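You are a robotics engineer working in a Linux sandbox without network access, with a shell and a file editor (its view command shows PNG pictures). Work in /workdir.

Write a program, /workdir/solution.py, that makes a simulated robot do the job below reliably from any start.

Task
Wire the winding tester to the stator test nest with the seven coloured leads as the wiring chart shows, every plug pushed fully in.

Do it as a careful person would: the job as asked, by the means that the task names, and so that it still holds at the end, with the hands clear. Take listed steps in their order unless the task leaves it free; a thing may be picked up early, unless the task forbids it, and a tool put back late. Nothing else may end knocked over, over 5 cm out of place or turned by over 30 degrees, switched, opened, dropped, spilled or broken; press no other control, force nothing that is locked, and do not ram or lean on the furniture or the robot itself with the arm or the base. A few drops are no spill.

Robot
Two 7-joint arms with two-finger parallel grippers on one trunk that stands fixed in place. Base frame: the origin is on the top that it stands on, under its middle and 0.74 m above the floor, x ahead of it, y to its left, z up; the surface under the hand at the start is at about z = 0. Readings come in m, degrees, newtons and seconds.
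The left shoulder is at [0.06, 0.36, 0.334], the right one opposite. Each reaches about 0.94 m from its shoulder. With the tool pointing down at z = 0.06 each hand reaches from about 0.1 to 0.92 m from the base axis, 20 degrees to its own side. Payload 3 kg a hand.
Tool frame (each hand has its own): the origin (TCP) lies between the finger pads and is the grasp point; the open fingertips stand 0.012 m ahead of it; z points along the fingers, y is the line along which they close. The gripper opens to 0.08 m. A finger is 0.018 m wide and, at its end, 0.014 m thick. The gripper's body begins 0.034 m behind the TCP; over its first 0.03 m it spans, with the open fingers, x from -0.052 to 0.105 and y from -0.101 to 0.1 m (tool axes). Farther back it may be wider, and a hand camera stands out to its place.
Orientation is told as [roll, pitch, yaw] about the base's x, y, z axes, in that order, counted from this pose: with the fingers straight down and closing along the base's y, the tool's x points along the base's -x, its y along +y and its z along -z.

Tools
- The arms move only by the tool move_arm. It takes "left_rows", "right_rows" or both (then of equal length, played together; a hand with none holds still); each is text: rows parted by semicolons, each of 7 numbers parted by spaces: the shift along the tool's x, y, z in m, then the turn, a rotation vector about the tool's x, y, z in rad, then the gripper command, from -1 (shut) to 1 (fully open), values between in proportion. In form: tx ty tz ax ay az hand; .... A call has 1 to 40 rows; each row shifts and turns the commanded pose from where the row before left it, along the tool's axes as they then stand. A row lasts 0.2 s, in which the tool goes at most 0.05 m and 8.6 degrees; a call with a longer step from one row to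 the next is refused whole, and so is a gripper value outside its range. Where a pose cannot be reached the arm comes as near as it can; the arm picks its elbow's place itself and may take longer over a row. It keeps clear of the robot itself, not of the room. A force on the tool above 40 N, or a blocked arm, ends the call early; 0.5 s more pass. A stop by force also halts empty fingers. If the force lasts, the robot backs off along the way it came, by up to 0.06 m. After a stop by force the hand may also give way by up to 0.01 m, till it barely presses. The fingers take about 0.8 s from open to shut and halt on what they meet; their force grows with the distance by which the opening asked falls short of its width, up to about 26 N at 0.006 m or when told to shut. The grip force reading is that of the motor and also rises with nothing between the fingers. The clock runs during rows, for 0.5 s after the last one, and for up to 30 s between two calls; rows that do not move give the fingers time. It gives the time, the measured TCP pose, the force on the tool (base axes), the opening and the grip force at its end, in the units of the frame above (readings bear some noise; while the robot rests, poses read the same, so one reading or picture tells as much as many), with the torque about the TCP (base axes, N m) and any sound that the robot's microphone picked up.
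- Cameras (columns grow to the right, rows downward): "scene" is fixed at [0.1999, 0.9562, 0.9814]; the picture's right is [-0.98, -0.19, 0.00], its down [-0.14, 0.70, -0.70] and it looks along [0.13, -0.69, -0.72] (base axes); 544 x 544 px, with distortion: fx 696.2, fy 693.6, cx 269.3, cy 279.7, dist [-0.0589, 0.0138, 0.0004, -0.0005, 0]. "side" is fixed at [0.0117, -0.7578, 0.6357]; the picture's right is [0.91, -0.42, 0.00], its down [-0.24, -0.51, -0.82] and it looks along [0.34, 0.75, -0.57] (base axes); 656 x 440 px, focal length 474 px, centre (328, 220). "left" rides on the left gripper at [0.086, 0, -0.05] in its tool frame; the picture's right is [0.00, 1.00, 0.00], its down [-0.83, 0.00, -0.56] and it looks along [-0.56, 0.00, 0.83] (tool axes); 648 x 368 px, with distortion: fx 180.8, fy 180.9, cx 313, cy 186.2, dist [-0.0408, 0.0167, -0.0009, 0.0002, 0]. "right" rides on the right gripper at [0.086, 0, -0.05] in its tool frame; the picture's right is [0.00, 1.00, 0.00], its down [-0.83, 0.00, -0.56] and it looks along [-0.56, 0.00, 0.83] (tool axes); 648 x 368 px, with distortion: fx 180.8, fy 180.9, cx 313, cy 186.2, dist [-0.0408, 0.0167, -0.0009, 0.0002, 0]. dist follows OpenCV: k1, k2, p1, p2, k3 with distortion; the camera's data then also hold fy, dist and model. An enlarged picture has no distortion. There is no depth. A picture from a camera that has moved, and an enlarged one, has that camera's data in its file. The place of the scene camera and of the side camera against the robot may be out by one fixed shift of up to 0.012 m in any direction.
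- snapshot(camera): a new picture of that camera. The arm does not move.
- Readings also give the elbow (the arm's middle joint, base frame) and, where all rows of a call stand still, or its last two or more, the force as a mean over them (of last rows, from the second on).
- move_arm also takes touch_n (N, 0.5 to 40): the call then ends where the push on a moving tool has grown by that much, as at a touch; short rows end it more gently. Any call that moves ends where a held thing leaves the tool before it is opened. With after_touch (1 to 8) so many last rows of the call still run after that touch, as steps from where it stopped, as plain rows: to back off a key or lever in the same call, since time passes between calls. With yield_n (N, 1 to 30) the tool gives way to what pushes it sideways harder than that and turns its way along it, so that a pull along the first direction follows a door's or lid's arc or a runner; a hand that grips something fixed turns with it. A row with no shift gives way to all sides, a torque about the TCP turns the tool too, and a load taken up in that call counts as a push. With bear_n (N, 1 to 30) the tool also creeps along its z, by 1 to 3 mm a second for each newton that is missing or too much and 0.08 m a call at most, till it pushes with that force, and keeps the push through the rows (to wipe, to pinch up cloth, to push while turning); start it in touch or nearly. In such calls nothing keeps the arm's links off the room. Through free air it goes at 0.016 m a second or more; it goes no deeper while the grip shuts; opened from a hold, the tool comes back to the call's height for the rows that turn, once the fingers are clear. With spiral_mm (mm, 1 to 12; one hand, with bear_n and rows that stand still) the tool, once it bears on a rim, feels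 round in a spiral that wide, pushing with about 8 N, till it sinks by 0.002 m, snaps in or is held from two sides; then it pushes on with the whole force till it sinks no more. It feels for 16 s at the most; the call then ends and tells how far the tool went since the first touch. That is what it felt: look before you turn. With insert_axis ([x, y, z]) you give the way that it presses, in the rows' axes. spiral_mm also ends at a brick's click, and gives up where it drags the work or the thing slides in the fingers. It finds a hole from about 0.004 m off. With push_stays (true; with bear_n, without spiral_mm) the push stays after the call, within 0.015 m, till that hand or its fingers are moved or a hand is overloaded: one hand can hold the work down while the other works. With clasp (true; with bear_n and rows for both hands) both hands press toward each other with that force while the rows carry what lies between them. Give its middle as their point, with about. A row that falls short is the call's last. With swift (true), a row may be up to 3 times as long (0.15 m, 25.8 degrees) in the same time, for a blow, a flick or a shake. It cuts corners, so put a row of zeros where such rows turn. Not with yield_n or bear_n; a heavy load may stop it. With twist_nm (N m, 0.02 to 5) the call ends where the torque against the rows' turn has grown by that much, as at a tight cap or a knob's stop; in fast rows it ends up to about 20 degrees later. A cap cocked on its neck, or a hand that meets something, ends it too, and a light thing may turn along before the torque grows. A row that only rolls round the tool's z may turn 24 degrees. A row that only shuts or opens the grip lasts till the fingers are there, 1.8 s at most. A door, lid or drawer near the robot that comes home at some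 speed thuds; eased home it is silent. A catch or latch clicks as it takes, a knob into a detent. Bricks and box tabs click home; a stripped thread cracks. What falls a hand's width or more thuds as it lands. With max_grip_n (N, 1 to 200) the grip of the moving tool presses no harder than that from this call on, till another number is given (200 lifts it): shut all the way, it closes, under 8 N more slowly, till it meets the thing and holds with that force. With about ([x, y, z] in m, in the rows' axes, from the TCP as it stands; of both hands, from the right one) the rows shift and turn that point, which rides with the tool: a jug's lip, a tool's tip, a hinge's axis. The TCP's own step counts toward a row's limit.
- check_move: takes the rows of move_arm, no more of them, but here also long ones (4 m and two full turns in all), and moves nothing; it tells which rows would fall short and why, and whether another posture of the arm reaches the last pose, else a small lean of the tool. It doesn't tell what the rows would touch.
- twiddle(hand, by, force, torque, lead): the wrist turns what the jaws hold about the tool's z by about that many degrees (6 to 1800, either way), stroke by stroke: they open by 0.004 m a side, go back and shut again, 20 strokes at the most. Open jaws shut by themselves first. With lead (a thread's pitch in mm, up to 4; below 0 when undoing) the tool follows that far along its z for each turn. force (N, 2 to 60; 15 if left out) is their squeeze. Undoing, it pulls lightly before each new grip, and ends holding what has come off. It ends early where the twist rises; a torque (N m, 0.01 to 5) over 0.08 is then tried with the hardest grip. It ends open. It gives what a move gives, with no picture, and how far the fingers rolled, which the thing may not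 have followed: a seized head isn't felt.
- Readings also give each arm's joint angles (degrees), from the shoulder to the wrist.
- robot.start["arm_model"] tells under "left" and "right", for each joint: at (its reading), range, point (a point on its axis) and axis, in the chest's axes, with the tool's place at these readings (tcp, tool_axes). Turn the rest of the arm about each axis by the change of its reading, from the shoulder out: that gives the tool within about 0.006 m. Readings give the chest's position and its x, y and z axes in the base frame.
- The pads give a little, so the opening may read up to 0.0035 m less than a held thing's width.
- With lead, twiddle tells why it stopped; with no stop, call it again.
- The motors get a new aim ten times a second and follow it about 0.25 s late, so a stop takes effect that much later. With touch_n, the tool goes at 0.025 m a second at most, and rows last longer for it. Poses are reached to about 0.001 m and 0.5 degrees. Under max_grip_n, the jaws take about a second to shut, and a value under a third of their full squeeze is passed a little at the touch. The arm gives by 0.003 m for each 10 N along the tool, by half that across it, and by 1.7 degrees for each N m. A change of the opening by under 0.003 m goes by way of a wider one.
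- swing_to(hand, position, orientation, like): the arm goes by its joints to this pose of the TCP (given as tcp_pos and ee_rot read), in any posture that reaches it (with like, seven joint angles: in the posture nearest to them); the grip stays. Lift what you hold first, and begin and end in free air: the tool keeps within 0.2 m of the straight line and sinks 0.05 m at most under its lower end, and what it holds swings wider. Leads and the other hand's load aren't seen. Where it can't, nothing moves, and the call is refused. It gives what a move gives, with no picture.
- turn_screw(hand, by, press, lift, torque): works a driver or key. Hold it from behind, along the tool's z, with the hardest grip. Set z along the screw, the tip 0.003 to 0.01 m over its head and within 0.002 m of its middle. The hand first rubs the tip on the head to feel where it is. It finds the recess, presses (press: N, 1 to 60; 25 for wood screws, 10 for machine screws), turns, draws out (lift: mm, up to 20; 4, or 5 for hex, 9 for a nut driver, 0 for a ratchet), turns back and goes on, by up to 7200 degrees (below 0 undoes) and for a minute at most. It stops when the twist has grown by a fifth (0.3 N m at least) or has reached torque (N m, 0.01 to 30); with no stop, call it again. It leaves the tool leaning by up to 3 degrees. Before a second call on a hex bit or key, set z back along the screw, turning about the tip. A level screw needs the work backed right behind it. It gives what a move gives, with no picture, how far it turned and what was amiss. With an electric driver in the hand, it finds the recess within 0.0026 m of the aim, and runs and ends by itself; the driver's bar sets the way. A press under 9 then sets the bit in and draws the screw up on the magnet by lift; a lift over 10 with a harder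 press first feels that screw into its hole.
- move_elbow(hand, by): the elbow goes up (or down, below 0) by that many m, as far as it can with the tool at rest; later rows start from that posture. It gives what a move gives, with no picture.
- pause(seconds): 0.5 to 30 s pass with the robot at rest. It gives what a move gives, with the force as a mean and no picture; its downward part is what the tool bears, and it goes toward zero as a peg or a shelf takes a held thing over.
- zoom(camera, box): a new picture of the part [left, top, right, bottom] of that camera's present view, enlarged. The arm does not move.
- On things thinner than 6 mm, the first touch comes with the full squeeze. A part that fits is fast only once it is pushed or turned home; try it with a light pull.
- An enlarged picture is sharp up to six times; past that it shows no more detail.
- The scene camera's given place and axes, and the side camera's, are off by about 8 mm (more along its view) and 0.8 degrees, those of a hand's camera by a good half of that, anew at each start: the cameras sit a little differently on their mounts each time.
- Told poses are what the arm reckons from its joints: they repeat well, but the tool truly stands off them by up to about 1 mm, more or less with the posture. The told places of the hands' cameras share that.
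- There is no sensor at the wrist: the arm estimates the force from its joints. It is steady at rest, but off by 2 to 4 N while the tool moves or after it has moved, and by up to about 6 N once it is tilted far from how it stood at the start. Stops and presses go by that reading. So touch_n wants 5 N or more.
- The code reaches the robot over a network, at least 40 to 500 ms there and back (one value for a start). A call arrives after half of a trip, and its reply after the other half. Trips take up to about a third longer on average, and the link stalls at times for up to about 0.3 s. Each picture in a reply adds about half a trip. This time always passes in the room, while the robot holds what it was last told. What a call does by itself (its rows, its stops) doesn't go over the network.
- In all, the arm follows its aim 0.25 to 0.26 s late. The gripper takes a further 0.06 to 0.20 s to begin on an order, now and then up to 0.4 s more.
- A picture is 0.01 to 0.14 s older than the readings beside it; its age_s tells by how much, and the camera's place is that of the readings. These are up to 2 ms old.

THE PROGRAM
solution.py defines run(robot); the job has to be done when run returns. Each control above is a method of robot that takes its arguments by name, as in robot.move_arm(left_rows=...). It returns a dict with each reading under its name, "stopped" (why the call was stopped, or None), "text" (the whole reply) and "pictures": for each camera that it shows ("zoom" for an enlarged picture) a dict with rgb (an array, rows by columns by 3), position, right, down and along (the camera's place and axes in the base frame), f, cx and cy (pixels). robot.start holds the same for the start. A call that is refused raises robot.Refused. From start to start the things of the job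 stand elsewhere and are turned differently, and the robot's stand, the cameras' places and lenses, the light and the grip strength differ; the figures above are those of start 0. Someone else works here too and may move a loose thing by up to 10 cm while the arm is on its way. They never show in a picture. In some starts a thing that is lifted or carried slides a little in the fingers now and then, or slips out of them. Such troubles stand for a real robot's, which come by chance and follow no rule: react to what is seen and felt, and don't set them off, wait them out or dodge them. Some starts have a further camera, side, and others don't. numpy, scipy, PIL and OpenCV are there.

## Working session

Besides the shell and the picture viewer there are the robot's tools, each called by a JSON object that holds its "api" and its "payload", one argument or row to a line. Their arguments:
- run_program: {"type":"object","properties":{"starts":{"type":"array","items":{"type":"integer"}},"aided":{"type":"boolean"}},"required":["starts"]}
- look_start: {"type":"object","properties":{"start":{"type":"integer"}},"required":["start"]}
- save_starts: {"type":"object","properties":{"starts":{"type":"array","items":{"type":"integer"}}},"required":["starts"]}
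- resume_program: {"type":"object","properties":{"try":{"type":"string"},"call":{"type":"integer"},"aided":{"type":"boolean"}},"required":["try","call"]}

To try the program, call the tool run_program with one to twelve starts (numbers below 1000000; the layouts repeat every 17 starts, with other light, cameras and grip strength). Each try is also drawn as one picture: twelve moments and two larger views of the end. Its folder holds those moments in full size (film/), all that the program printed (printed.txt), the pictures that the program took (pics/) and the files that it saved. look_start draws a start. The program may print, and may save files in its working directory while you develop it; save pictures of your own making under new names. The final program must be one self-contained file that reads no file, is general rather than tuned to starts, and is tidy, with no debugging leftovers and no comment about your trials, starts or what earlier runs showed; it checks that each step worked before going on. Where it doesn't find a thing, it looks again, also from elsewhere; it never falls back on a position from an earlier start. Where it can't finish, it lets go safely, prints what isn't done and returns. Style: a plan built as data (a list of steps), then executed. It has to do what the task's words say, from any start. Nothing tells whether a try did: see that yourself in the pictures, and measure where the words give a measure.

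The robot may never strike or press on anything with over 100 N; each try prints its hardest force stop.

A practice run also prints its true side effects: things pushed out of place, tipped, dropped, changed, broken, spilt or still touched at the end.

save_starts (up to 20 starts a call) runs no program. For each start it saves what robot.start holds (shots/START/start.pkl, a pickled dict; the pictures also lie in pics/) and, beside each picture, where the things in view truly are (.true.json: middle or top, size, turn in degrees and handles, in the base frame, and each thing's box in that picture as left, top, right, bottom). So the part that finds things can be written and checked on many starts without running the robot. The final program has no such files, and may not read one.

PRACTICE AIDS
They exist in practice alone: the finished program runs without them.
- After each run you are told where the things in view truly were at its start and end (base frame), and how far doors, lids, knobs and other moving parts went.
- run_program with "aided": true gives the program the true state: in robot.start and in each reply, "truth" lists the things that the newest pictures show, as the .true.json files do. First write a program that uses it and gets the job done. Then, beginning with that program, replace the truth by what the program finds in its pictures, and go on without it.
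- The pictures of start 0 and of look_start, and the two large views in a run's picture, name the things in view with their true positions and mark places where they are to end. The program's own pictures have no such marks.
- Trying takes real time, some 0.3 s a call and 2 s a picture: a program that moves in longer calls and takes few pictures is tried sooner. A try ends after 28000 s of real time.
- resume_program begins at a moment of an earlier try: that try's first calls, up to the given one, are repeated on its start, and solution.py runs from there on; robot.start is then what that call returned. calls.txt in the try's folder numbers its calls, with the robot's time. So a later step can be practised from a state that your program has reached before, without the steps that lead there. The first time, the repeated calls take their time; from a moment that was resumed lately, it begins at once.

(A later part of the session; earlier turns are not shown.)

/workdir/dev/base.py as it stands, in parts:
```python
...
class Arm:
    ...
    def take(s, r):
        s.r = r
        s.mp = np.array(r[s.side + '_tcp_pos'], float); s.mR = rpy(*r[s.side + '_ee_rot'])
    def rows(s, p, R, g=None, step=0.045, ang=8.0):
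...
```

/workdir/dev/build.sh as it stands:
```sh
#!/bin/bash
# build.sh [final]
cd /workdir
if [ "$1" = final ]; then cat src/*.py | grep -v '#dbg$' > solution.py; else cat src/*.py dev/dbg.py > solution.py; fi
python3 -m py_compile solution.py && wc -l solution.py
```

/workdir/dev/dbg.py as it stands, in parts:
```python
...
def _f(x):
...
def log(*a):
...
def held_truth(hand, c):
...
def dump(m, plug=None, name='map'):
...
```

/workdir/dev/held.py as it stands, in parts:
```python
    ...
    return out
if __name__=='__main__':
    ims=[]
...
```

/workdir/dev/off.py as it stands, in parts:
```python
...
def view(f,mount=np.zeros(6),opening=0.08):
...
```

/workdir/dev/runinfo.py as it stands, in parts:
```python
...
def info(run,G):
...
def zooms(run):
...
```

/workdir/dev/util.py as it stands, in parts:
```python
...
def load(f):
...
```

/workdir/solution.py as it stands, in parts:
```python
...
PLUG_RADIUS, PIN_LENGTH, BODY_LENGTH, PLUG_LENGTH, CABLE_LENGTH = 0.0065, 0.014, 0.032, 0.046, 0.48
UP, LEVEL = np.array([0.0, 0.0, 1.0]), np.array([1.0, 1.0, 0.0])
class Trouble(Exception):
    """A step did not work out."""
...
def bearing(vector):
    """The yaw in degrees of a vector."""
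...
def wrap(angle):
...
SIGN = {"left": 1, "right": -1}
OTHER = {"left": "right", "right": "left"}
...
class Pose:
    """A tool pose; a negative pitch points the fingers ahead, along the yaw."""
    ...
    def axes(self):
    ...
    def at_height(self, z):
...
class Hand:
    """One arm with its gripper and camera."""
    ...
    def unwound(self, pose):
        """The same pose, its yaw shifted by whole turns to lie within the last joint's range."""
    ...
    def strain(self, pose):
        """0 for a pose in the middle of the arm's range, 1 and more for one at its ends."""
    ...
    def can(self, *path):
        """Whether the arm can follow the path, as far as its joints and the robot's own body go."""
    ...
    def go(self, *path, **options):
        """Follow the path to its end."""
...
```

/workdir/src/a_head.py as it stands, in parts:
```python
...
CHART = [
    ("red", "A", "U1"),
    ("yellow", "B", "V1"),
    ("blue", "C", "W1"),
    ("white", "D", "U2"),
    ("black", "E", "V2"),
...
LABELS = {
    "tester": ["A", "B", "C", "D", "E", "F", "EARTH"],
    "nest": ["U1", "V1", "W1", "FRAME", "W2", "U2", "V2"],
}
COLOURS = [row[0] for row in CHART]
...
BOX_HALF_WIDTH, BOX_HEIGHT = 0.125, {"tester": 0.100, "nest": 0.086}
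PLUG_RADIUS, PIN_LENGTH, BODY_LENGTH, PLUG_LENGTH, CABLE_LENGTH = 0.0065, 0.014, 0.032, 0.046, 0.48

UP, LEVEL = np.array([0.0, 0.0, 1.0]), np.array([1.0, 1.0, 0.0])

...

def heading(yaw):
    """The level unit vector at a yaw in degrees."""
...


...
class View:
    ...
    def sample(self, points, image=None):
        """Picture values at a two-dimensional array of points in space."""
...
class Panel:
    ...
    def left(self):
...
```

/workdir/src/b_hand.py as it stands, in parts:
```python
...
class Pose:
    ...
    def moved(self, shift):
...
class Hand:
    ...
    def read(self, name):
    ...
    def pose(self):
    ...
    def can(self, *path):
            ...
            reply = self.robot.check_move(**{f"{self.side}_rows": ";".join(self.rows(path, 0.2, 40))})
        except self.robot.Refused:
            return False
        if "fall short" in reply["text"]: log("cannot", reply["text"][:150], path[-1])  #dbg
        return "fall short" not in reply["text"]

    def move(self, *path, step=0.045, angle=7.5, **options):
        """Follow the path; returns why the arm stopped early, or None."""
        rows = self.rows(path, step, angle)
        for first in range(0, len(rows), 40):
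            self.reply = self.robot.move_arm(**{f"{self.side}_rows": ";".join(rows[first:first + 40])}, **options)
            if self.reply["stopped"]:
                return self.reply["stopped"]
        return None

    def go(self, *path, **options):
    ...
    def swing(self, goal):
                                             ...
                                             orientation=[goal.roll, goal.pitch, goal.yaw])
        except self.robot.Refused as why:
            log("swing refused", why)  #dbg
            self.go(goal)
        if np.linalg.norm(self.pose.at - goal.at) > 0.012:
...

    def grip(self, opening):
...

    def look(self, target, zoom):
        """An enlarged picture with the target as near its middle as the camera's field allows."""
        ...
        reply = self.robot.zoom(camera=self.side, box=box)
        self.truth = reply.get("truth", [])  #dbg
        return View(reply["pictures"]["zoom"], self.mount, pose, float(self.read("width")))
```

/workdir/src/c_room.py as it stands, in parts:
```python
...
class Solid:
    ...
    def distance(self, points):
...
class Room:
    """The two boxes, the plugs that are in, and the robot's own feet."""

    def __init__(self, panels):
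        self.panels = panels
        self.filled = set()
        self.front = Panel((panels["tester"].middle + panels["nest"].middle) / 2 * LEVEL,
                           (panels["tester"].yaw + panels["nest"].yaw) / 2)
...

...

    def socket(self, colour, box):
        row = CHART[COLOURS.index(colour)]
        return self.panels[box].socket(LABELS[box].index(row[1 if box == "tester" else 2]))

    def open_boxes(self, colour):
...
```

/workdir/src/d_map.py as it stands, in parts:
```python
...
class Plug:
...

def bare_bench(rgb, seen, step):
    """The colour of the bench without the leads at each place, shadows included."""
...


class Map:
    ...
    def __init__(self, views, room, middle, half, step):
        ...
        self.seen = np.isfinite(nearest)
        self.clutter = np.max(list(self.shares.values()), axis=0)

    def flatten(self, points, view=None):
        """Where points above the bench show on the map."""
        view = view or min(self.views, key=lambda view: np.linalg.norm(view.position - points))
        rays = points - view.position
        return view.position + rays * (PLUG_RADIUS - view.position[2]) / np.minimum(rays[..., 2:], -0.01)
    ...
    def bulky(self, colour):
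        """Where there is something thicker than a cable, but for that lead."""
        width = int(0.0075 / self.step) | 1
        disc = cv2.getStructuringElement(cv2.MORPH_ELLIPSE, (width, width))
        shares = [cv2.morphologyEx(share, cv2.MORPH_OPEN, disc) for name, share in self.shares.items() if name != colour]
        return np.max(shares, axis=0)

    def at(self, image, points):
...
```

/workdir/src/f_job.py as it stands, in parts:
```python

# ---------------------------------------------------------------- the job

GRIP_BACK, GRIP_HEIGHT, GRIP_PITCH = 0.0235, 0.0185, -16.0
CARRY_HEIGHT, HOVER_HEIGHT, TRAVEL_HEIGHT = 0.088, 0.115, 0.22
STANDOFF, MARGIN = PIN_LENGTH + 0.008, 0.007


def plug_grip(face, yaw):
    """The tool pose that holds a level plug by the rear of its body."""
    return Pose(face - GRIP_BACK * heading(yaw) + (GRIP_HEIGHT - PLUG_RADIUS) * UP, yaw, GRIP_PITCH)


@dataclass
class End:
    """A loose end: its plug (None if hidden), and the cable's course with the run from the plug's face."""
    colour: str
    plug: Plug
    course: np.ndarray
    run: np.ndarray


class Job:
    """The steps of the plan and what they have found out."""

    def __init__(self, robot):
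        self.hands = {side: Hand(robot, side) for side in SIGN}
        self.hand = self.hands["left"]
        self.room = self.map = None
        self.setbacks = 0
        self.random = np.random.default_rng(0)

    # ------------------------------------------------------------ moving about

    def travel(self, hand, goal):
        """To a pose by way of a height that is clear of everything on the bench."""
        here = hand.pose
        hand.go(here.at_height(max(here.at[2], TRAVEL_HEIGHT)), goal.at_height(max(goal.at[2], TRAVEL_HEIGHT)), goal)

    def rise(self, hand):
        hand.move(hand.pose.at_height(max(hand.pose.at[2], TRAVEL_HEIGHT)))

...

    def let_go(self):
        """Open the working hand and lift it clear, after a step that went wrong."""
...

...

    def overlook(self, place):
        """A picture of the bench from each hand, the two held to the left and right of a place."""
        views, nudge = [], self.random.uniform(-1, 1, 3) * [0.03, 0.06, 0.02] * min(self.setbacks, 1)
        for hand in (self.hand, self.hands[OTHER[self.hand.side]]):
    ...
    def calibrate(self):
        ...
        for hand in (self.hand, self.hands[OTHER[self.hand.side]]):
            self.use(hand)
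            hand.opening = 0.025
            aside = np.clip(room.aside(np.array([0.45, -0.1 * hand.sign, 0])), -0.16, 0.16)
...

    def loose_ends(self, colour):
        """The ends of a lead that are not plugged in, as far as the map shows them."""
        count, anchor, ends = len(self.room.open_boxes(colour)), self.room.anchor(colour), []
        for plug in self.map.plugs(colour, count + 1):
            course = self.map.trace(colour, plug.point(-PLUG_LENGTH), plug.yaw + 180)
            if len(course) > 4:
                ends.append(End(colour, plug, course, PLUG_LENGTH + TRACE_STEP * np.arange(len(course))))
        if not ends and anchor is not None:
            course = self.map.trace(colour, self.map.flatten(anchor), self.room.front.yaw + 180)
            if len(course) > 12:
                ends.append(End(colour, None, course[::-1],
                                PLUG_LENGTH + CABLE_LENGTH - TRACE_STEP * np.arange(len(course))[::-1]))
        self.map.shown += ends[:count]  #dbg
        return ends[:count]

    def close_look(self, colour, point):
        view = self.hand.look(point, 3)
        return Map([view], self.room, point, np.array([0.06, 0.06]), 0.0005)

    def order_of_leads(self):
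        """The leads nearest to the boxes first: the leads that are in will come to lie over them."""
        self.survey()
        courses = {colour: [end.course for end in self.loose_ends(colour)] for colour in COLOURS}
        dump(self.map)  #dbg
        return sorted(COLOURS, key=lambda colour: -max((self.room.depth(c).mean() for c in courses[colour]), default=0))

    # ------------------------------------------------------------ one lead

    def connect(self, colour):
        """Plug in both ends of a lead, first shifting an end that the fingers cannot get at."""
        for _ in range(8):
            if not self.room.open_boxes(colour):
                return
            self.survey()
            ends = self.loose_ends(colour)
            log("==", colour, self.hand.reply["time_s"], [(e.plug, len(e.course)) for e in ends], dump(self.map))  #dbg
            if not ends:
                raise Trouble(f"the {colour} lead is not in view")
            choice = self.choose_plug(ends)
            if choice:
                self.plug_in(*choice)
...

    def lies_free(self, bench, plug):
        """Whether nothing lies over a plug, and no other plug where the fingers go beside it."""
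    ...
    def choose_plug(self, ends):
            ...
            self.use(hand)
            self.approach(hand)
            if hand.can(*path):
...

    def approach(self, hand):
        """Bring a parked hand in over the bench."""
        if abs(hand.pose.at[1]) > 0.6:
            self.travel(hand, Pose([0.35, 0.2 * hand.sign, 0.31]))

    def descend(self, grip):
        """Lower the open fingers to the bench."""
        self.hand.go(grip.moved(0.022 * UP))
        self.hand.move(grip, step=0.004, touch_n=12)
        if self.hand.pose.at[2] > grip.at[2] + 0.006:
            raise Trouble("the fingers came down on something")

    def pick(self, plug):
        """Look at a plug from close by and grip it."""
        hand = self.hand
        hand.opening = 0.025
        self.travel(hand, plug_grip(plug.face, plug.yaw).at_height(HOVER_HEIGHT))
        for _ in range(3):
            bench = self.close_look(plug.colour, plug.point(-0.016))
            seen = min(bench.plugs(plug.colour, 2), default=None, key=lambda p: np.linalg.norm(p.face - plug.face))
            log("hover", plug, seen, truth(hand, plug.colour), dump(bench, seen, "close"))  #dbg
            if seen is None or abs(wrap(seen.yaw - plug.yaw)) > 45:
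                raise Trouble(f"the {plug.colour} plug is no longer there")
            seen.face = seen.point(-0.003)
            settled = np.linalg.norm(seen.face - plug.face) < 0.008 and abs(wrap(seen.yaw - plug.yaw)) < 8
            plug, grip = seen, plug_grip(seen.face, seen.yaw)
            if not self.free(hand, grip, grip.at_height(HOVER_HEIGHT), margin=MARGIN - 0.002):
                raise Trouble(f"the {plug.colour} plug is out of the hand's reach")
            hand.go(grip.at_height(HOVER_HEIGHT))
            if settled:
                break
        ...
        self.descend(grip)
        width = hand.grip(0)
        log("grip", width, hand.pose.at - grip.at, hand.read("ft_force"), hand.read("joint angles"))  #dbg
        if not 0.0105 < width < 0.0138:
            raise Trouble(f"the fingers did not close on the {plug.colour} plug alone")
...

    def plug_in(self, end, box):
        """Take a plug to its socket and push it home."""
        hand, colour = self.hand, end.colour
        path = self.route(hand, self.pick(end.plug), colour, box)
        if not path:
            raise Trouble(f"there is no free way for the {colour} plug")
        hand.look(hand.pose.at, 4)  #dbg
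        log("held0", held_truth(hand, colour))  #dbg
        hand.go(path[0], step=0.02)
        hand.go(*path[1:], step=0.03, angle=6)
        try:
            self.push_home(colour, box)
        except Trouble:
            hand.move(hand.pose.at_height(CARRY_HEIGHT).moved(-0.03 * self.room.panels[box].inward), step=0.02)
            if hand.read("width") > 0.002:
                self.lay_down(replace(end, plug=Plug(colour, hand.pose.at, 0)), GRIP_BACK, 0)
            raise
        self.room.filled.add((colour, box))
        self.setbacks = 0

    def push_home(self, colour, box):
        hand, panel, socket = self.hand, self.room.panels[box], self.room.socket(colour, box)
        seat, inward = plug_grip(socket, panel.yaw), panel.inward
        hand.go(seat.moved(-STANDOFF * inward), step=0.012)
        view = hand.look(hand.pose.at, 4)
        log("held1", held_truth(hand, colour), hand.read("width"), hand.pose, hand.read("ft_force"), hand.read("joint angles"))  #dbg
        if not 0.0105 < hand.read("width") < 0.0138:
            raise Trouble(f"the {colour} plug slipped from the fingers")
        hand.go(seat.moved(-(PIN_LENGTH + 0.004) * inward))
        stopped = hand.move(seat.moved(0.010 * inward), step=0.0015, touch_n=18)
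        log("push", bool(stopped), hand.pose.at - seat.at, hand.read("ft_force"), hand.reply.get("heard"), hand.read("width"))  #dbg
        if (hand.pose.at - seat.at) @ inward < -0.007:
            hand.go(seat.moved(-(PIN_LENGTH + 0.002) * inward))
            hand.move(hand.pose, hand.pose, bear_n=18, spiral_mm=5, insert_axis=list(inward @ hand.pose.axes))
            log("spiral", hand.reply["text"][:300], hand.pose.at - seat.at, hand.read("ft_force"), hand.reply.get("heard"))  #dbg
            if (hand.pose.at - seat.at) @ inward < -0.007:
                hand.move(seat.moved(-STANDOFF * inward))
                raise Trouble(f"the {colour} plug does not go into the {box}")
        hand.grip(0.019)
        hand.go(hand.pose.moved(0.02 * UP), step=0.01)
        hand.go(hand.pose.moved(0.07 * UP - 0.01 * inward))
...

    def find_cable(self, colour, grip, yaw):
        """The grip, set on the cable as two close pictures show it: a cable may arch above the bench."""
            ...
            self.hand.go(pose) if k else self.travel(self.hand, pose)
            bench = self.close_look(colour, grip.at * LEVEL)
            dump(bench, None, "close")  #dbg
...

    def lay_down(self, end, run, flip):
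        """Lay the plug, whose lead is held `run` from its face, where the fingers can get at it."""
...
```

```bash
cd /workdir; python3 - <<'E'
import re
def sub(f,a,b,n=1):
    s=open(f).read(); assert s.count(a)>=1,(f,a); open(f,'w').write(s.replace(a,b,n))
# ---- head
sub('src/a_head.py','''PLUG_RADIUS, PIN_LENGTH, BODY_LENGTH, PLUG_LENGTH, CABLE_LENGTH = 0.0065, 0.014, 0.032, 0.046, 0.48
''','''PLUG_RADIUS, PIN_LENGTH, BODY_LENGTH, PLUG_LENGTH, CABLE_LENGTH = 0.0065, 0.014, 0.032, 0.046, 0.48
LEAD_LENGTH = CABLE_LENGTH + 2 * PLUG_LENGTH
''')
# ---- hand
sub('src/b_hand.py','''    def move(self, *path, step=0.045, angle=7.5, **options):
        """Follow the path; returns why the arm stopped early, or None."""
        rows = self.rows(path, step, angle)
        for first in range(0, len(rows), 40):
            self.reply = self.robot.move_arm(**{f"{self.side}_rows": ";".join(rows[first:first + 40])}, **options)
            if self.reply["stopped"]:
                return self.reply["stopped"]
        return None
''','''    def play(self, rows, **options):
        """Run the rows; returns why the arm stopped early, or None."""
        for first in range(0, len(rows), 40):
            self.reply = self.robot.move_arm(**{f"{self.side}_rows": ";".join(rows[first:first + 40])}, **options)
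            if self.reply["stopped"]:
                return self.reply["stopped"]
        return None

    def move(self, *path, step=0.045, angle=7.5, **options):
        """Follow the path as far as it goes."""
        return self.play(self.rows(path, step, angle), **options)
''')
sub('src/b_hand.py','''        except self.robot.Refused as why:
            log("swing refused", why)  #dbg
''','''        except self.robot.Refused:
            log("swing refused")  #dbg
''')
sub('src/b_hand.py','''    def look(self, target, zoom):''','''    def release_pressing(self, shift, opening):
        """Open while pressing on by `shift`, so that the fingers cannot draw the thing back."""
        goal = self.pose.moved(shift)
        rows = self.rows([goal, goal, goal], 0.0015, 5)
        self.opening = opening
        if self.play(rows + self.rows([self.pose], 1, 5)):
            self.grip(opening)

    def look(self, target, zoom):''')
sub('src/b_hand.py','''        self.truth = reply.get("truth", [])  #dbg
''','''        self.truth = reply.get("truth", [])  #dbg
        log_look(self, target)  #dbg
''')
# ---- room
sub('src/c_room.py','''    def __init__(self, panels):
        self.panels = panels
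        self.filled = set()
''','''    def __init__(self, panels, connected=()):
        self.panels = panels
        self.filled = set(product(connected, LABELS))
''')
sub('src/c_room.py','''    def socket(self, colour, box):
        row = CHART[COLOURS.index(colour)]
        return self.panels[box].socket(LABELS[box].index(row[1 if box == "tester" else 2]))
''','''    def socket(self, colour, box):
        return self.panels[box].socket(LABELS[box].index(label(colour, box)))
''')
sub('src/a_head.py','''def heading(yaw):''','''def label(colour, box):
    """The label of the socket that the chart gives a lead on a box."""
    return CHART[COLOURS.index(colour)][1 if box == "tester" else 2]


def heading(yaw):''')
# ---- map
sub('src/d_map.py','''def bare_bench(''','''def disc(width):
    """A round kernel about so many cells wide."""
    return cv2.getStructuringElement(cv2.MORPH_ELLIPSE, (int(width) | 1,) * 2)


def plug_gap(view, panel, socket, colour):
    """How far the rear of a plug seen from above stands out beyond its place; None for an empty socket."""
    step = 0.0002
    backs = np.arange(0.014, 0.056, step)

    def strip(*asides):
        asides = np.outer([-0.001, 0.001], asides).reshape(-1, 1)
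        return view.sample(socket - backs[:, None, None] * panel.inward + asides * panel.left)

    rims, bench = strip(3.5, 3.9, 4.3, 4.7, 5.1), np.median(strip(12, 14, 16, 18, 20)[backs > 0.025], axis=(0, 1))
    own = lead_colours(rims, bench)[colour].mean(1)
    if own[backs < 0.028].mean() < 0.35:
        return None
    edge = np.linalg.norm(ndimage.gaussian_filter1d(rims, 1.5, axis=0, order=1), axis=-1).mean(1)
    edge *= np.maximum(np.roll(own, 8) - np.roll(own, -8), 0) * (abs(backs - 0.04) < 0.0095)
    weight = np.maximum(edge - 0.6 * edge.max(), 0) + 1e-9
    return weight @ backs / weight.sum() - BODY_LENGTH - 0.002


def bare_bench(''')
sub('src/d_map.py','''        self.clutter = np.max(list(self.shares.values()), axis=0)
''','''        self.clutter = np.max(list(self.shares.values()), axis=0)
        # The glossy top of a black plug can be as light as the bench.
        black = self.shares["black"]
        black += np.maximum(cv2.morphologyEx(black, cv2.MORPH_CLOSE, disc(0.007 / step)) - self.clutter, 0)
        self.clutter = np.maximum(self.clutter, black)
''')
sub('src/d_map.py','''        width = int(0.0075 / self.step) | 1
        disc = cv2.getStructuringElement(cv2.MORPH_ELLIPSE, (width, width))
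        shares = [cv2.morphologyEx(share, cv2.MORPH_OPEN, disc) for name, share in self.shares.items() if name != colour]
        return np.max(shares, axis=0)
''','''        return np.max([cv2.morphologyEx(share, cv2.MORPH_OPEN, disc(0.0075 / self.step))
                       for name, share in self.shares.items() if name != colour], axis=0)
''')
E
cat >> dev/dbg.py <<'E'
_LOOKS = open('looks.txt', 'w')
def log_look(hand, target):
    import sys
    p = hand.pose
    print([sys._getframe(2).f_code.co_name, hand.side, _f(p.at), _f(p.yaw), _f(p.pitch), _f(p.roll), float(hand.read('width')), _f(np.asarray(target))], file=_LOOKS, flush=True)
E
cat > /tmp/t.py <<'E'
import sys,glob; sys.path.insert(0,'/workdir/dev')
from off import *
import runinfo
for run in ['009_start0','009_start1','009_start3','009_start6']:
    room,mounts=runinfo.info(run,globals())
    fs=runinfo.zooms(run)[-4:]
    out=[]
    for k,f in enumerate(fs):
        v=view(f,mounts['right' if k<2 else 'left']); box='tester' if k<2 else 'nest'; pan=room.panels[box]
        for i in (range(6,2,-1) if k%2==0 else range(3,-1,-1)):
            c=[r[0] for r in CHART if LABELS[box][i] in r[1:]][0]
            g=plug_gap(v,pan,pan.socket(i),c); out.append(c[:3]+(' -' if g is None else ' %.1f'%(g*1000)))
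        out.append('|')
    print(*out)
# black close looks
for run in ['009_start0','009_start1','009_start3','009_start6']:
    room,mounts=runinfo.info(run,globals())
    hov=[l for l in open(f'runs/{run}/log.txt') if l.startswith('==') or l.startswith('hover')]
    col=None;pts=[]
    import re
    for l in hov:
        if l.startswith('=='): col=l.split()[1]
        elif col in('black','white'): n=[float(x) for x in re.findall(r'-?\d+\.\d+',l)]; pts.append(Plug(col,np.array([n[0],n[1],0.0065]),n[2]))
    for f in runinfo.zooms(run):
        p=json.load(open(f[:-4]+'.json'))
        if abs(p['position'][2]-0.139)>0.01: continue
        v=view(f,np.zeros(6),0.025)
        for q in pts:
            if np.linalg.norm((v.tool.at-q.point(-0.0235))[:2])<0.006:
                m=Map([v],room,q.point(-0.016),np.array([.06,.06]),0.0005); print(run,q.colour,q.face[:2],q.yaw,[(r.face[:2],round(r.yaw),round(r.score,2)) for r in m.plugs(q.colour,2)]); break
E
python3 /tmp/t.py
```

```text
gre -0.2 ora -0.5 bla -0.3 whi -0.1 | whi -0.1 blu -0.2 yel -0.2 red -0.2 | bla 0.1 whi 0.1 ora 0.2 gre 0.0 | gre 0.2 blu 1.0 yel -0.3 red 0.2 |
gre -0.2 ora -0.0 bla 0.1 whi -0.1 | whi 0.0 blu 0.0 yel - red 0.2 | bla 0.4 whi 0.3 ora - gre 0.3 | gre 0.6 blu 0.8 yel - red 0.5 |
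gre -0.5 ora -0.6 bla -0.7 whi -0.6 | whi -0.9 blu -0.8 yel -1.0 red -1.0 | bla 0.8 whi 0.7 ora 3.7 gre 0.8 | gre 0.9 blu 0.9 yel 0.7 red 0.8 |
gre -0.6 ora -0.7 bla -0.8 whi -0.7 | whi -1.0 blu - yel - red -1.1 | bla 0.5 whi 0.3 ora 6.3 gre 0.7 | gre 0.6 blu - yel 15.1 red 0.5 |
009_start0 black [0.3057 0.2913] 85.2 [(array([0.3046, 0.2923]), 86, 1.0)]
009_start0 black [ 0.2875 -0.3191] -93.7 [(array([ 0.2866, -0.3217]), -91, 0.97)]
009_start0 white [ 0.1781 -0.2219] -86.2 [(array([ 0.1765, -0.2247]), -86, 0.93)]
009_start0 white [0.17   0.1776] 98.2 [(array([0.1705, 0.1797]), 97, 0.95)]
009_start1 black [0.3028 0.3811] 86.4 [(array([0.2949, 0.3873]), 88, 1.0)]
009_start1 black [ 0.2953 -0.2476] -101.6 [(array([ 0.2942, -0.2481]), -102, 1.0)]
009_start1 black [ 0.2953 -0.2476] -101.6 [(array([ 0.2941, -0.2481]), -102, 1.0)]
009_start1 black [ 0.2953 -0.2476] -101.6 [(array([ 0.2942, -0.2481]), -102, 1.0)]
009_start1 black [ 0.2953 -0.2476] -101.6 [(array([ 0.2943, -0.248 ]), -102, 1.0)]
009_start1 black [ 0.2953 -0.2476] -101.6 [(array([ 0.2944, -0.2481]), -102, 1.0)]
009_start1 white [ 0.1415 -0.22  ] -96.8 [(array([ 0.1418, -0.2205]), -96, 0.98)]
009_start1 white [0.1762 0.2255] 97.0 [(array([0.1692, 0.2324]), 97, 0.92)]
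009_start3 black [0.2869 0.3486] 84.2 [(array([0.2871, 0.3533]), 84, 1.0)]
009_start3 black [ 0.2848 -0.2606] -85.9 [(array([ 0.2819, -0.2624]), -86, 1.0)]
009_start3 white [ 0.191  -0.2371] -93.1 [(array([ 0.188 , -0.2386]), -93, 0.9)]
009_start3 white [0.1927 0.2296] 92.5 [(array([0.1923, 0.2363]), 92, 0.96)]
009_start6 black [0.4153 0.3616] 90.1 [(array([0.4125, 0.3614]), 90, 1.0)]
009_start6 black [ 0.3161 -0.116 ] -58.7 [(array([ 0.3193, -0.1122]), -58, 1.0), (array([ 0.2873, -0.0574]), 117, 0.58)]
009_start6 white [ 0.3054 -0.3915] -75.2 [(array([ 0.3081, -0.3876]), -77, 0.87)]
009_start6 white [0.1699 0.2104] 91.1 [(array([0.1685, 0.2123]), 90, 0.88)]
```

```bash
cd /workdir; python3 - <<'E'
s=open('src/f_job.py').read()
def between(a,b): 
    i=s.index(a); return s[i:s.index(b,i)]
head='''

# ---------------------------------------------------------------- the job

GRIP_BACK, GRIP_HEIGHT, GRIP_PITCH = 0.0235, 0.0185, -16.0
CARRY_HEIGHT, HOVER_HEIGHT, TRAVEL_HEIGHT = 0.088, 0.115, 0.22
STANDOFF, MARGIN = PIN_LENGTH + 0.008, 0.007
BESIDE_PLUG = 0.019  # the opening at which the fingers fit between neighbouring plugs
TUG = 12  # newtons; a lead that pulls back harder has caught on something
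ATTEMPTS, ROUNDS = 6, 3


def plug_grip(face, yaw):
    """The tool pose that holds a level plug by the rear of its body."""
    return Pose(face - GRIP_BACK * heading(yaw) + (GRIP_HEIGHT - PLUG_RADIUS) * UP, yaw, GRIP_PITCH)


def is_plug(width):
    return 0.0105 < width < 0.0138


@dataclass
class End:
    """A loose end: its plug (None if hidden), and the lead's course with the run from the plug's face."""
    colour: str
    plug: Plug
    course: np.ndarray
    run: np.ndarray


@dataclass
class Hold:
    """A grip on a loose end, `run` from its face, with the hand turned from the lead's way by flip and skew."""
    end: End
    pose: Pose
    opening: float
    run: float
    flip: float = 0.0
    skew: float = 0.0
    whole: bool = False  # whether to lift the whole lead and lay both its ends anew


class Job:
    """The steps of the plan and what they have found out."""

    def __init__(self, robot):
        self.hands = {side: Hand(robot, side) for side in SIGN}
        self.hand = self.hands["left"]
        self.room = self.map = self.held = None
        self.order = COLOURS
        self.setbacks = 0
        self.random = np.random.default_rng(0)

    # ------------------------------------------------------------ moving about

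'''
moving=between('    def travel(','    def let_go(')
letgo='''    def approach(self, hand):
        """Give this hand the bench and bring it in over it."""
        self.use(hand)
        if abs(hand.pose.at[1]) > 0.6:
            self.travel(hand, Pose([0.35, 0.2 * hand.sign, 0.31]))

    def descend(self, grip):
        """Lower the open fingers to what they are to grip."""
        self.hand.go(grip.moved(0.022 * UP))
        self.hand.move(grip, step=0.004, touch_n=12)
        if self.hand.pose.at[2] > grip.at[2] + 0.006:
            raise Trouble("the fingers came down on something")

    def let_go(self):
        """After a step that went wrong: put down what the working hand holds and lift the hand clear."""
        hand, here = self.hand, self.hand.pose
        for back in (0, 0.05, 0.1) if self.held else ():
            above = here.moved(-back * self.room.front.inward)
            low = above.at_height(min(here.at[2], 0.03))
            if self.room.clearance(above, low) > 0.003:
                hand.move(above, low, step=0.02, touch_n=TUG)
                self.shed()
                break
        self.held = None
        hand.grip(max(hand.opening, BESIDE_PLUG))
        self.rise(hand)

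    # ------------------------------------------------------------ looking

'''
looking=between('    def overlook(','    def loose_ends(').replace(
 "[0.03, 0.06, 0.02] * min(self.setbacks, 1)","[0.015, 0.04, 0.01] * min(self.setbacks, 3)")
rest='''    def loose_ends(self, colour):
        """The ends of a lead that are not plugged in, as far as the map shows them."""
        count, anchor, ends = len(self.room.open_boxes(colour)), self.room.anchor(colour), []
        for plug in self.map.plugs(colour, count + 1):
            cable = self.map.trace(colour, plug.point(-PLUG_LENGTH), plug.yaw + 180)
            if len(cable) > (4 if plug.score > 0.8 else 15):
                run = PLUG_LENGTH + TRACE_STEP * np.arange(-5, len(cable))
                ends.append(End(colour, plug, np.r_[plug.point(-run[:5, None]) * LEVEL, cable], run))
        if not ends and anchor is not None:
            cable = self.map.trace(colour, self.map.flatten(anchor), self.room.front.yaw + 180)
            if len(cable) > 12:
                run = PLUG_LENGTH + CABLE_LENGTH - TRACE_STEP * np.arange(len(cable))
                ends.append(End(colour, None, cable[::-1], run[::-1]))
        self.map.shown += ends[:count]  #dbg
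        return ends[:count]

    def close_look(self, point):
        return Map([self.hand.look(point, 3)], self.room, point, np.array([0.06, 0.06]), 0.0005)

    def find_leads(self):
        """Sort the leads, those nearest to the boxes first: the ones that are in will come to lie over them."""
        self.survey()
        depths = {colour: [self.room.depth(end.course).mean() for end in self.loose_ends(colour)] for colour in COLOURS}
        self.order = sorted(COLOURS, key=lambda colour: -max(depths[colour], default=0))
        log("order", self.order, dump(self.map))  #dbg

    # ------------------------------------------------------------ making the plugs easy to get at

    def spread_leads(self):
        """While no plug is in yet, lay the plugs that the hand could not get at later where it can."""
        shifts = dict.fromkeys(COLOURS, 0)
        while hold := self.next_to_spread([colour for colour in COLOURS if shifts[colour] < 3]):
            shifts[hold.end.colour] += 1
            self.shift(hold)
            self.survey()

    def next_to_spread(self, colours):
        """A hold on the first of these leads with a plug that would be hemmed in when its turn comes."""
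        for count, colour in enumerate(self.order):
            if colour in colours:
                later, ends = Room(self.room.panels, self.order[:count]), self.loose_ends(colour)
                grips = [plug_grip(end.plug.face, end.plug.yaw) for end in ends]
                awkward = [end for end, grip in zip(ends, grips) if later.clearance(grip) < MARGIN + 0.006
                           or min(max(hand.strain(grip), hand.strain(grip.at_height(HOVER_HEIGHT)))
                                  for hand in self.hands.values()) > 0.95]
                if awkward or len(ends) == 1:
                    log("== spread", colour, self.hand.reply["time_s"], [e.plug for e in ends], len(awkward), dump(self.map))  #dbg
                    if hold := self.choose_hold(awkward, ends):
                        return hold
        return None

    def holds(self, end):
        """Ways to grip a loose end by its plug or its cable, as (cost, hold)."""
        bench, anchor = self.map, self.room.anchor(end.colour)
        yaws, others = bearing(-np.gradient(end.course, axis=0)), bench.others(end.colour)
        own = bench.mean(cv2.dilate(bench.shares[end.colour], disc(3)), end.course, yaws, [-8, -4, 0, 4, 8], [0])
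        on_plug = end.run < BODY_LENGTH - 0.008
        on_cable = (end.run > PLUG_LENGTH + 0.01) & (end.run < CABLE_LENGTH - (0 if anchor is None else 0.05))
        hanging = np.min([np.full(len(yaws), 0.04), *(plug.distance(end.course) for plug in self.room.plugs(0.11))], axis=0)
        for skew in (0, -28, 28, -52, 52, -65, 65):
            opening = 0.015 + 0.022 * np.tan(np.radians(abs(skew)))
            half = 500 * opening + 16
            mess = bench.mean(others, end.course, yaws + skew, range(-10, 11, 4), np.linspace(-half, half, 25))
            costs = (np.maximum(end.run, 0.05) + 2 * mess + 2.2 * (opening - 0.015) + 0.2 * (1 - own) + 5 * (0.04 - hanging)
                     + 0.04 * self.setbacks * self.random.random(len(yaws)))
            usable = np.flatnonzero((on_cable | on_plug & (abs(skew) < 40)) & (own > 0.4))
            for k, flip, (pitch, z) in product(usable, (0, 180), ((0, 0.0132), (GRIP_PITCH, 0.0152))):
                pose = Pose(end.course[k], yaws[k] + skew + flip, pitch).at_height(z)
                yield (costs[k] + 0.0001 * flip - 0.0005 * pitch,
                       Hold(end, pose, opening + 0.011 * on_plug[k], end.run[k], flip, skew))

    def choose_hold(self, ends, whole_by=()):
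        """The best hold on one of the ends, or near one of `whole_by` for the whole lead; None if there is none."""
        holds = [option for end in ends for option in self.holds(end)]
        holds += [(cost + 0.14, replace(hold, whole=True)) for end in whole_by for cost, hold in self.holds(end)
                  if hold.run < 0.12]
        options = [(cost + 0.05 * hand.strain(hold.pose), hand, hold) for cost, hold in holds for hand in self.hands.values()]
        limit = 0.9
        for _, hand, hold in sorted(options, key=lambda option: option[0]):
            above = hold.pose.at_height(TRAVEL_HEIGHT)
            if hand.strain(hold.pose) < limit and self.free(hand, hold.pose, above, margin=MARGIN + 0.003):
                self.approach(hand)
                if hand.can(above, hold.pose):
                    return hold
                limit -= 0.05
        return None

    def shift(self, hold):
        """Lift a loose end and lay it where the fingers can get at the plug."""
        hand, colour = self.hand, hold.end.colour
        log("shift", hand.side, hold.pose, round(hold.run, 3), hold.flip, hold.skew, hold.whole)  #dbg
        hand.opening = hold.opening
        grip = self.find_cable(colour, hold.pose, hold.pose.yaw - hold.skew)
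        if not self.free(hand, grip, grip.at_height(HOVER_HEIGHT), margin=MARGIN - 0.003):
            raise Trouble(f"the {colour} lead is out of the hand's reach")
        hand.go(grip.at_height(HOVER_HEIGHT))
        self.descend(grip)
        self.held, width = colour, hand.grip(0)
        log("cable grip", width, hand.pose.at - grip.at)  #dbg
        if width < 0.0012:
            raise Trouble(f"the fingers missed the {colour} lead")
        self.lay_down(hold)

'''+between('    def find_cable(','    def lay_down(').replace('self.close_look(colour, grip.at * LEVEL)','self.close_look(grip.at * LEVEL)')+'''    def awkwardness(self, colour, faces, yaws):
        """How bad it would be for the plug to lie at each of these places, once all sockets are filled."""
        room, bench = Room(self.room.panels, COLOURS), self.map
        palms = np.array([faces - back * heading(yaws) + side * heading(yaws + 90) + 0.04 * UP
                          for back, side in ((0.03, -0.105), (0.03, -0.05), (0.03, 0), (0.03, 0.05), (0.03, 0.105), (0.14, 0))])
        plugs, cables = (cv2.blur(image, (9, 9)) for image in (bench.bulky(colour), bench.others(colour)))
        return (4 * np.maximum(0.04 - room.distance(palms).min(0), 0) + 0.3 * np.maximum(room.depth(faces) + 0.13, 0)
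                + 1.5 * bench.mean(plugs + 0.15 * cables, faces, yaws, range(-50, 21, 10), range(-40, 41, 10))
                + 0.3 * bench.mean(plugs, faces, yaws, range(-200, -59, 10), [-8, 0, 8]))

    def resting_places(self, hold):
        """Ways to lay the held end down, the best first, as (the plug's face, its yaw, the hand's path)."""
        room, start, end, run, flip = self.room, self.hand.pose, hold.end, hold.run, hold.flip
        face, anchor = end.plug.face if end.plug else end.course[0], room.anchor(end.colour)
        depths, asides, yaws = (a.ravel() for a in np.meshgrid(
            np.arange(-0.28, -0.03, 0.012), np.arange(-0.46, 0.461, 0.02), start.yaw - flip + np.arange(-90, 91, 10.0)))
        spots, heights = room.place(depths, asides), np.full(len(yaws), np.clip(run + 0.015, CARRY_HEIGHT, 0.24))
        if anchor is None:
            anchor, leash = start.at, np.inf
        else:
            traced = end.run[-1] - run + np.linalg.norm(end.course[-1] - anchor)
            leash = min(traced - 0.02, PLUG_LENGTH + CABLE_LENGTH - run - 0.035)
        spare = leash ** 2 - np.sum(((spots - anchor) * LEVEL) ** 2, axis=1)
        heights = np.minimum(heights, anchor[2] + np.sqrt(np.maximum(spare, 0)))

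        # A plug that is not lifted off the bench trails behind the hand.
        trails = np.minimum(np.clip(1.3 * (run - heights), 0, run), np.linalg.norm((face - spots) * LEVEL, axis=1))
        yaws = np.where(trails > 0.03, bearing(face - spots), yaws)
        faces = spots + trails[:, None] * heading(yaws)
        drops = faces - np.minimum(run, trails + 0.16)[:, None] * heading(yaws)
        tops = np.where(trails[:, None] > 0.03, spots, faces - min(run, 0.04) * heading(yaws)) + heights[:, None] * UP
        fars = faces - (LEAD_LENGTH - 0.02) * heading(yaws)

        costs = (self.awkwardness(end.colour, faces, yaws) + 0.15 * np.linalg.norm((faces - face) * LEVEL, axis=1)
                 + 0.0002 * abs(wrap(yaws + flip - start.yaw)) + 0.02 * self.setbacks * self.random.random(len(yaws)))
        if hold.whole:
            costs += self.awkwardness(end.colour, fars, yaws + 180)
            costs[(depths > -0.1) | (abs(room.depth(fars) + 0.19) > 0.09) | (abs(room.aside(fars)) > 0.46)] = np.inf
        else:
            # The springy cable keeps the plug only where it points on along the rest of the lead.
            costs += 0.0012 * abs(wrap(yaws - bearing(drops - end.course[np.argmin(abs(end.run - run - 0.25))])))
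            costs[(spare < 0) | (np.linalg.norm(drops - anchor, axis=1) > leash)] = np.inf
        for k in np.argsort(costs)[:np.isfinite(costs).sum()]:
            hoist = [fars[k] + 0.03 * heading(yaws[k]) + (LEAD_LENGTH - run) * UP] if hold.whole else []
            self.cost = costs[k]  #dbg
            yield faces[k], yaws[k], [Pose(at, yaws[k] + flip, start.pitch if run < PLUG_LENGTH else 0)
                                      for at in (*hoist, tops[k], drops[k] + 0.026 * UP)]

    def lay_down(self, hold):
        """Lay the held end where the fingers can get at its plug."""
        hand, start = self.hand, self.hand.pose
        lifted, refusals = start.at_height(max(start.at[2], 0.07)), 0
        for face, yaw, path in self.resting_places(hold):
            whole_way = [lifted, *path, path[-1].at_height(0.13)]
            if (max(hand.strain(pose) for pose in whole_way[1:]) < 1 - 0.03 * refusals
                    and abs(hand.unwound(path[0]).yaw - start.yaw) < 150
                    and min(other.strain(plug_grip(face, yaw)) for other in self.hands.values()) < 0.75
                    and self.free(hand, *whole_way, margin=MARGIN - 0.003)):
                if hand.can(*whole_way):
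                    break
                refusals += 1
        else:
            raise Trouble(f"there is no place for the {self.held} lead")
        log("lay", round(self.cost, 3), face, yaw, *path)  #dbg
        guard = {"touch_n": TUG} if self.room.filled else {}
        hand.go(lifted, *path[:-1], step=0.022, angle=6, **guard)
        hand.go(path[-1], step=0.012, **guard)
        self.shed()

    def shed(self):
        """Open wide and rise, till no cable stays hanging on a finger."""
        hand, low, colour, self.held = self.hand, self.hand.pose, self.held, None
        window = np.stack(np.meshgrid(np.arange(0.016, 0.032, 0.0005), np.arange(-0.04, 0.04, 0.0005), [0.012]), -1)[:, :, 0]
        for swerve in (0, 1, -1):
            if swerve:
                hand.move(low.at_height(0.045), step=0.02)
                hand.move(low.at_height(0.045).moved(0.02 * swerve * heading(low.yaw + 90)), step=0.004, touch_n=12)
            hand.grip(0.056)
            hand.move(hand.pose.at_height(0.13), step=0.025)
            rgb = hand.look(hand.pose.at, 3).sample(hand.pose.at + window @ hand.pose.axes.T)
            share = lead_colours(rgb, np.median(rgb, axis=(0, 1)))[colour]
            thick = cv2.morphologyEx(share, cv2.MORPH_OPEN, np.ones((7, 7), np.uint8))
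            log("shed", swerve, thick.max(0).min(), thick.mean())  #dbg
            if thick.max(0).min() < 0.5:
                return

    # ------------------------------------------------------------ plugging in

    def connect(self, colour):
        """Plug in both ends of a lead, first shifting an end whose plug the fingers cannot get at."""
        for count in range(8):
            if not self.room.open_boxes(colour):
                return
            self.survey()
            ends = self.loose_ends(colour)
            log("==", colour, self.hand.reply["time_s"], [(e.plug, len(e.course)) for e in ends], dump(self.map))  #dbg
            if not ends:
                raise Trouble(f"the {colour} lead is not in view")
            stubborn = count == 0 and self.setbacks % 3 == 2
            if not stubborn and (choice := self.choose_plug(ends)):
                self.plug_in(*choice)
            elif hold := self.choose_hold(ends):
                self.shift(hold)
            else:
                raise Trouble(f"neither hand can get at the {colour} lead")
        if self.room.open_boxes(colour):
            raise Trouble(f"the {colour} lead does not come to lie where its plug can be gripped")

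'''+between('    def lies_free(','    def approach(').replace('''            self.use(hand)
            self.approach(hand)''','''            self.approach(hand)''')+between('    def pick(','    def plug_in(').replace('self.close_look(plug.colour, plug.point','self.close_look(plug.point').replace('width = hand.grip(0)','self.held, width = plug.colour, hand.grip(0)').replace('if not 0.0105 < width < 0.0138','if not is_plug(width)')+'''    def plug_in(self, end, box):
        """Take a plug to its socket, push it in and see that it sits."""
        hand, room, colour = self.hand, self.room, end.colour
        path = self.route(hand, self.pick(end.plug), colour, box)
        if not path:
            raise Trouble(f"there is no free way for the {colour} plug")
        ready = path[-1].at_height(plug_grip(room.socket(colour, box), 0).at[2])
        guard = {} if room.anchor(colour) is None else {"touch_n": TUG}
        hand.go(path[0], step=0.02, **guard)
        hand.go(*path[1:], step=0.03, angle=6, **guard)
        hand.go(ready, step=0.012, **guard)
        hand.look(hand.pose.at, 4)  #dbg
        log("held", held_truth(hand, colour), hand.read("width"), hand.read("ft_force"), hand.reply["time_s"])  #dbg
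        if not is_plug(hand.read("width")):
            raise Trouble(f"the {colour} plug slipped in the fingers")
        if not self.insert(ready.moved(STANDOFF * room.panels[box].inward)):
            hand.go(ready.moved(-0.01 * room.panels[box].inward), path[-2], step=0.02)
            self.lay_down(Hold(replace(end, plug=Plug(colour, hand.pose.at, 0)), hand.pose, 0, GRIP_BACK))
            raise Trouble(f"the {colour} plug does not go into socket {label(colour, box)}")
        room.filled.add((colour, box))
        self.leave_plug()
        self.inspect(box, LABELS[box].index(label(colour, box)))

    def push(self, seat, force):
        """Push the held plug along its axis till it resists; returns whether its pin is in the socket."""
        hand, inward = self.hand, heading(seat.yaw)
        stopped = hand.move(seat.moved(0.010 * inward), step=0.0015, touch_n=force)
        log("push", bool(stopped), hand.pose.at - seat.at, hand.read("ft_force"), hand.reply.get("heard"), hand.read("width"))  #dbg
        return "snap" in str(hand.reply.get("heard")) or (hand.pose.at - seat.at) @ inward > -0.007

    def insert(self, seat):
        """Push the held plug into its socket, feeling round for the hole if the pin meets the rim."""
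        hand, inward = self.hand, heading(seat.yaw)
        if self.push(seat, 18):
            return True
        hand.go(seat.moved(((hand.pose.at - seat.at) @ inward - 0.003) * inward))
        hand.move(hand.pose, hand.pose, bear_n=18, spiral_mm=6, insert_axis=list(inward @ hand.pose.axes))
        log("spiral", hand.pose.at - seat.at, hand.reply["stopped"], hand.reply.get("heard"), hand.reply["text"][-300:].replace("\\n", " "))  #dbg
        return "snap" in str(hand.reply.get("heard")) or (hand.pose.at - seat.at) @ inward > -0.009

    def leave_plug(self):
        """Let go of a plug in its socket and lift the fingers out from between its neighbours."""
        hand, inward, self.held = self.hand, heading(self.hand.pose.yaw), None
        hand.release_pressing(0.002 * inward, BESIDE_PLUG)
        log("release", hand.pose.at, hand.reply["stopped"], hand.reply.get("heard"), hand.read("width"))  #dbg
        hand.go(hand.pose.moved(0.02 * UP), step=0.01)
        hand.go(hand.pose.moved(0.1 * UP - 0.01 * inward))

    # ------------------------------------------------------------ checking

    def gaps(self, box, index):
        """Look down on the plugs about a socket; returns how far each stands out, by colour."""
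        panel, gaps = self.room.panels[box], {}
        target = panel.socket(index) - 0.03 * panel.inward
        above = Pose(target + 0.04 * panel.inward, panel.yaw, 12).at_height(0.19)
        self.hand.go(above) if np.linalg.norm(self.hand.pose.at - above.at) < 0.1 else self.travel(self.hand, above)
        view = self.hand.look(target, 4)
        for colour in COLOURS:
            if (colour, box) in self.room.filled and abs(LABELS[box].index(label(colour, box)) - index) <= 2:
                gaps[colour] = plug_gap(view, panel, self.room.socket(colour, box), colour)
        log("gaps", box, {c: g and round(float(g) * 1000, 1) for c, g in gaps.items()})  #dbg
        self.room.filled -= {(colour, box) for colour, gap in gaps.items() if gap is None}
        gaps = {colour: gap for colour, gap in gaps.items() if gap is not None}
        flush = min(sorted(gaps.values())[(len(gaps) - 1) // 2], 0.0012) if gaps else 0
        return {colour: gap - flush for colour, gap in gaps.items()}

    def inspect(self, box, index):
        """Press home the plugs about a socket that stand out, and strike off those that are not in it."""
        pressed = []
        while True:
            gaps = self.gaps(box, index)
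            proud = [colour for colour, gap in gaps.items() if gap > (0.0006, 0.001, 0.001, 1)[pressed.count(colour)]]
            if not proud:
                break
            pressed.append(proud[0])
            self.press(proud[0], box, gaps[proud[0]])
        for colour, gap in gaps.items():
            if gap > 0.0015:
                raise Trouble(f"the {colour} plug does not go fully into socket {label(colour, box)}")

    def press(self, colour, box, gap):
        """Grip a plug that stands out of its socket and push it home."""
        hand, panel = self.hand, self.room.panels[box]
        seat = plug_grip(self.room.socket(colour, box), panel.yaw).moved(-0.003 * UP)
        grip = seat.moved(-min(gap, PIN_LENGTH - 0.003) * panel.inward)
        hand.opening = BESIDE_PLUG
        hand.go(grip.at_height(0.15))
        self.descend(grip)
        log("press", colour, box, gap)  #dbg
        if is_plug(hand.grip(0)):
            self.push(seat, 26)
        self.leave_plug()

    def inspect_box(self, box):
        """See that every plug on a box is still in, and fully."""
        panel = self.room.panels[box]
        self.approach(min(self.hands.values(), key=lambda hand: hand.strain(plug_grip(panel.middle, panel.yaw))))
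        for index in (1.5, 4.5):
            self.inspect(box, index)

    def withdraw(self):
        for hand in (self.hand, self.hands[OTHER[self.hand.side]]):
            self.park(hand)


# ---------------------------------------------------------------- the plan

def execute(job, plan):
    """Carry out the steps in turn, each anew after a setback; returns the troubles of those that did not work."""
    troubles = []
    for step, *details in plan:
        for job.setbacks in range(ATTEMPTS):
            try:
                step(job, *details)
                break
            except (Trouble, job.hand.robot.Refused) as trouble:
                log("TROUBLE", trouble)  #dbg
                if job.setbacks == ATTEMPTS - 1:
                    troubles.append(str(trouble))
                job.let_go()
    return troubles


def run(robot):
    job = Job(robot)
    chart_picture(job)  #dbg
    troubles = execute(job, [(Job.find_boxes,)]) or execute(job, [(Job.calibrate,)])
    if not troubles:
        execute(job, [(Job.find_leads,), (Job.spread_leads,)])
        for _ in range(ROUNDS):
            plan = [(Job.connect, colour) for colour in job.order] + [(Job.inspect_box, box) for box in LABELS]
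            troubles = execute(job, plan)
            if not troubles and len(job.room.filled) == 2 * len(CHART):
                break
    troubles += execute(job, [(Job.withdraw,)])
    troubles += [f"the {colour} lead is not in socket {label(colour, box)} of the {box}"
                 for colour, box in product(COLOURS, LABELS) if not job.room or (colour, box) not in job.room.filled]
    print("\\n".join(f"Not done: {trouble}." for trouble in troubles) or "All seven leads are in, every plug fully.")
'''
open('src/f_job.py','w').write(head+moving+letgo+looking+rest)
E
cat >> dev/dbg.py <<'E'
def chart_picture(job):
    h = job.hand
    h.move(Pose([0.40, 0.16, 0.33], 0, -10), Pose([0.38, 0.05, 0.25], 0, -40))
    h.look(np.array([0.6, 0.1, 0.2]), 1.6)
    h.move(Pose([0.40, 0.2, 0.33], 0, 0))
E
dev/build.sh; python3 -m pyflakes solution.py 2>/dev/null | head
```

```text
1344 solution.py
```

```bash
cd /workdir; python3 - <<'E'
def sub(f,a,b,n=1):
    s=open(f).read(); assert s.count(a)>=1,(f,a); open(f,'w').write(s.replace(a,b,n))
sub('src/f_job.py','''            self.shift(hold)
            self.survey()
''','''            self.shift(hold)
''')
sub('src/f_job.py','''turn comes."""
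''','''turn comes."""
        self.survey()
''')
sub('src/f_job.py','''        self.hand.go(above) if np.linalg.norm(self.hand.pose.at - above.at) < 0.1 else self.travel(self.hand, above)
''','''        if np.linalg.norm(self.hand.pose.at - above.at) < 0.11:
            self.hand.go(above)
        else:
            self.travel(self.hand, above)
''')
E
dev/build.sh; cat > dev/fake.py <<'E'
# offline dry run of the planning code on a recorded survey
import sys,glob; sys.path.insert(0,'/workdir/dev')
from off import *
import runinfo,os
os.chdir('/tmp'); exec(open('/workdir/dev/dbg.py').read())
def log(*a): print(*[_f(x) for x in a])
class R:
    class Refused(Exception): pass
    def __init__(s,start): s.start=pickle.load(open(f'/workdir/shots/{start}/start.pkl','rb'))
def job_for(run,start,k=0):
    room,mounts=runinfo.info(run,globals())
    fs=[f for f in runinfo.zooms(run) if abs(json.load(open(f[:-4]+'.json'))['position'][2]-0.386)<0.02][2:]
    views=[]
    for f in fs[2*k:2*k+2]:
        v=view(f); views.append(view(f,mounts['left' if room.aside(v.tool.at)>0 else 'right'],0.025))
    j=Job(R(start)); j.room=room; j.map=Map(views,room,room.place(-0.17,0),np.array([0.27,0.6]),0.001); j.map.shown=[]
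    j.survey=lambda:None
    def approach(h): j.hand=h
    j.approach=approach
    for h in j.hands.values(): h.can=lambda *p:True; h.go=lambda *p,**k:None
    j.shed=lambda:None
    return j
def put(h,p):
    h.reply=dict(h.reply); h.reply[h.side+'_tcp_pos']=p.at; h.reply[h.side+'_ee_rot']=[p.roll,p.pitch,p.yaw]
if __name__=='__main__':
    for s in (0,1,3,6):
        t=time.time(); j=job_for(f'009_start{s}',s); j.find_leads(); left=list(COLOURS)
        while hold:=j.next_to_spread(left):
            left.remove(hold.end.colour); log('  hold',j.hand.side,hold.pose,hold.run,hold.flip,hold.skew,hold.whole); put(j.hand,hold.pose); j.held=hold.end.colour
            try: j.lay_down(hold)
            except Trouble as e: print(e)
        print('t',time.time()-t)
E
python3 dev/fake.py 2>&1 | sed "s/[][']//g" | cut -c1-230
```

```text
1347 solution.py
Traceback (most recent call last):
  File "/workdir/dev/fake.py", line 27, in <module>
    t=time.time(); j=job_for(f009_start{s},s); j.find_leads(); left=list(COLOURS)
                                                 ~~~~~~~~~~~~^^
  File "/workdir/src/f_job.py", line 203, in find_leads
    log("order", self.order, dump(self.map))  #dbg
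    ^^^
NameError: name log is not defined
```

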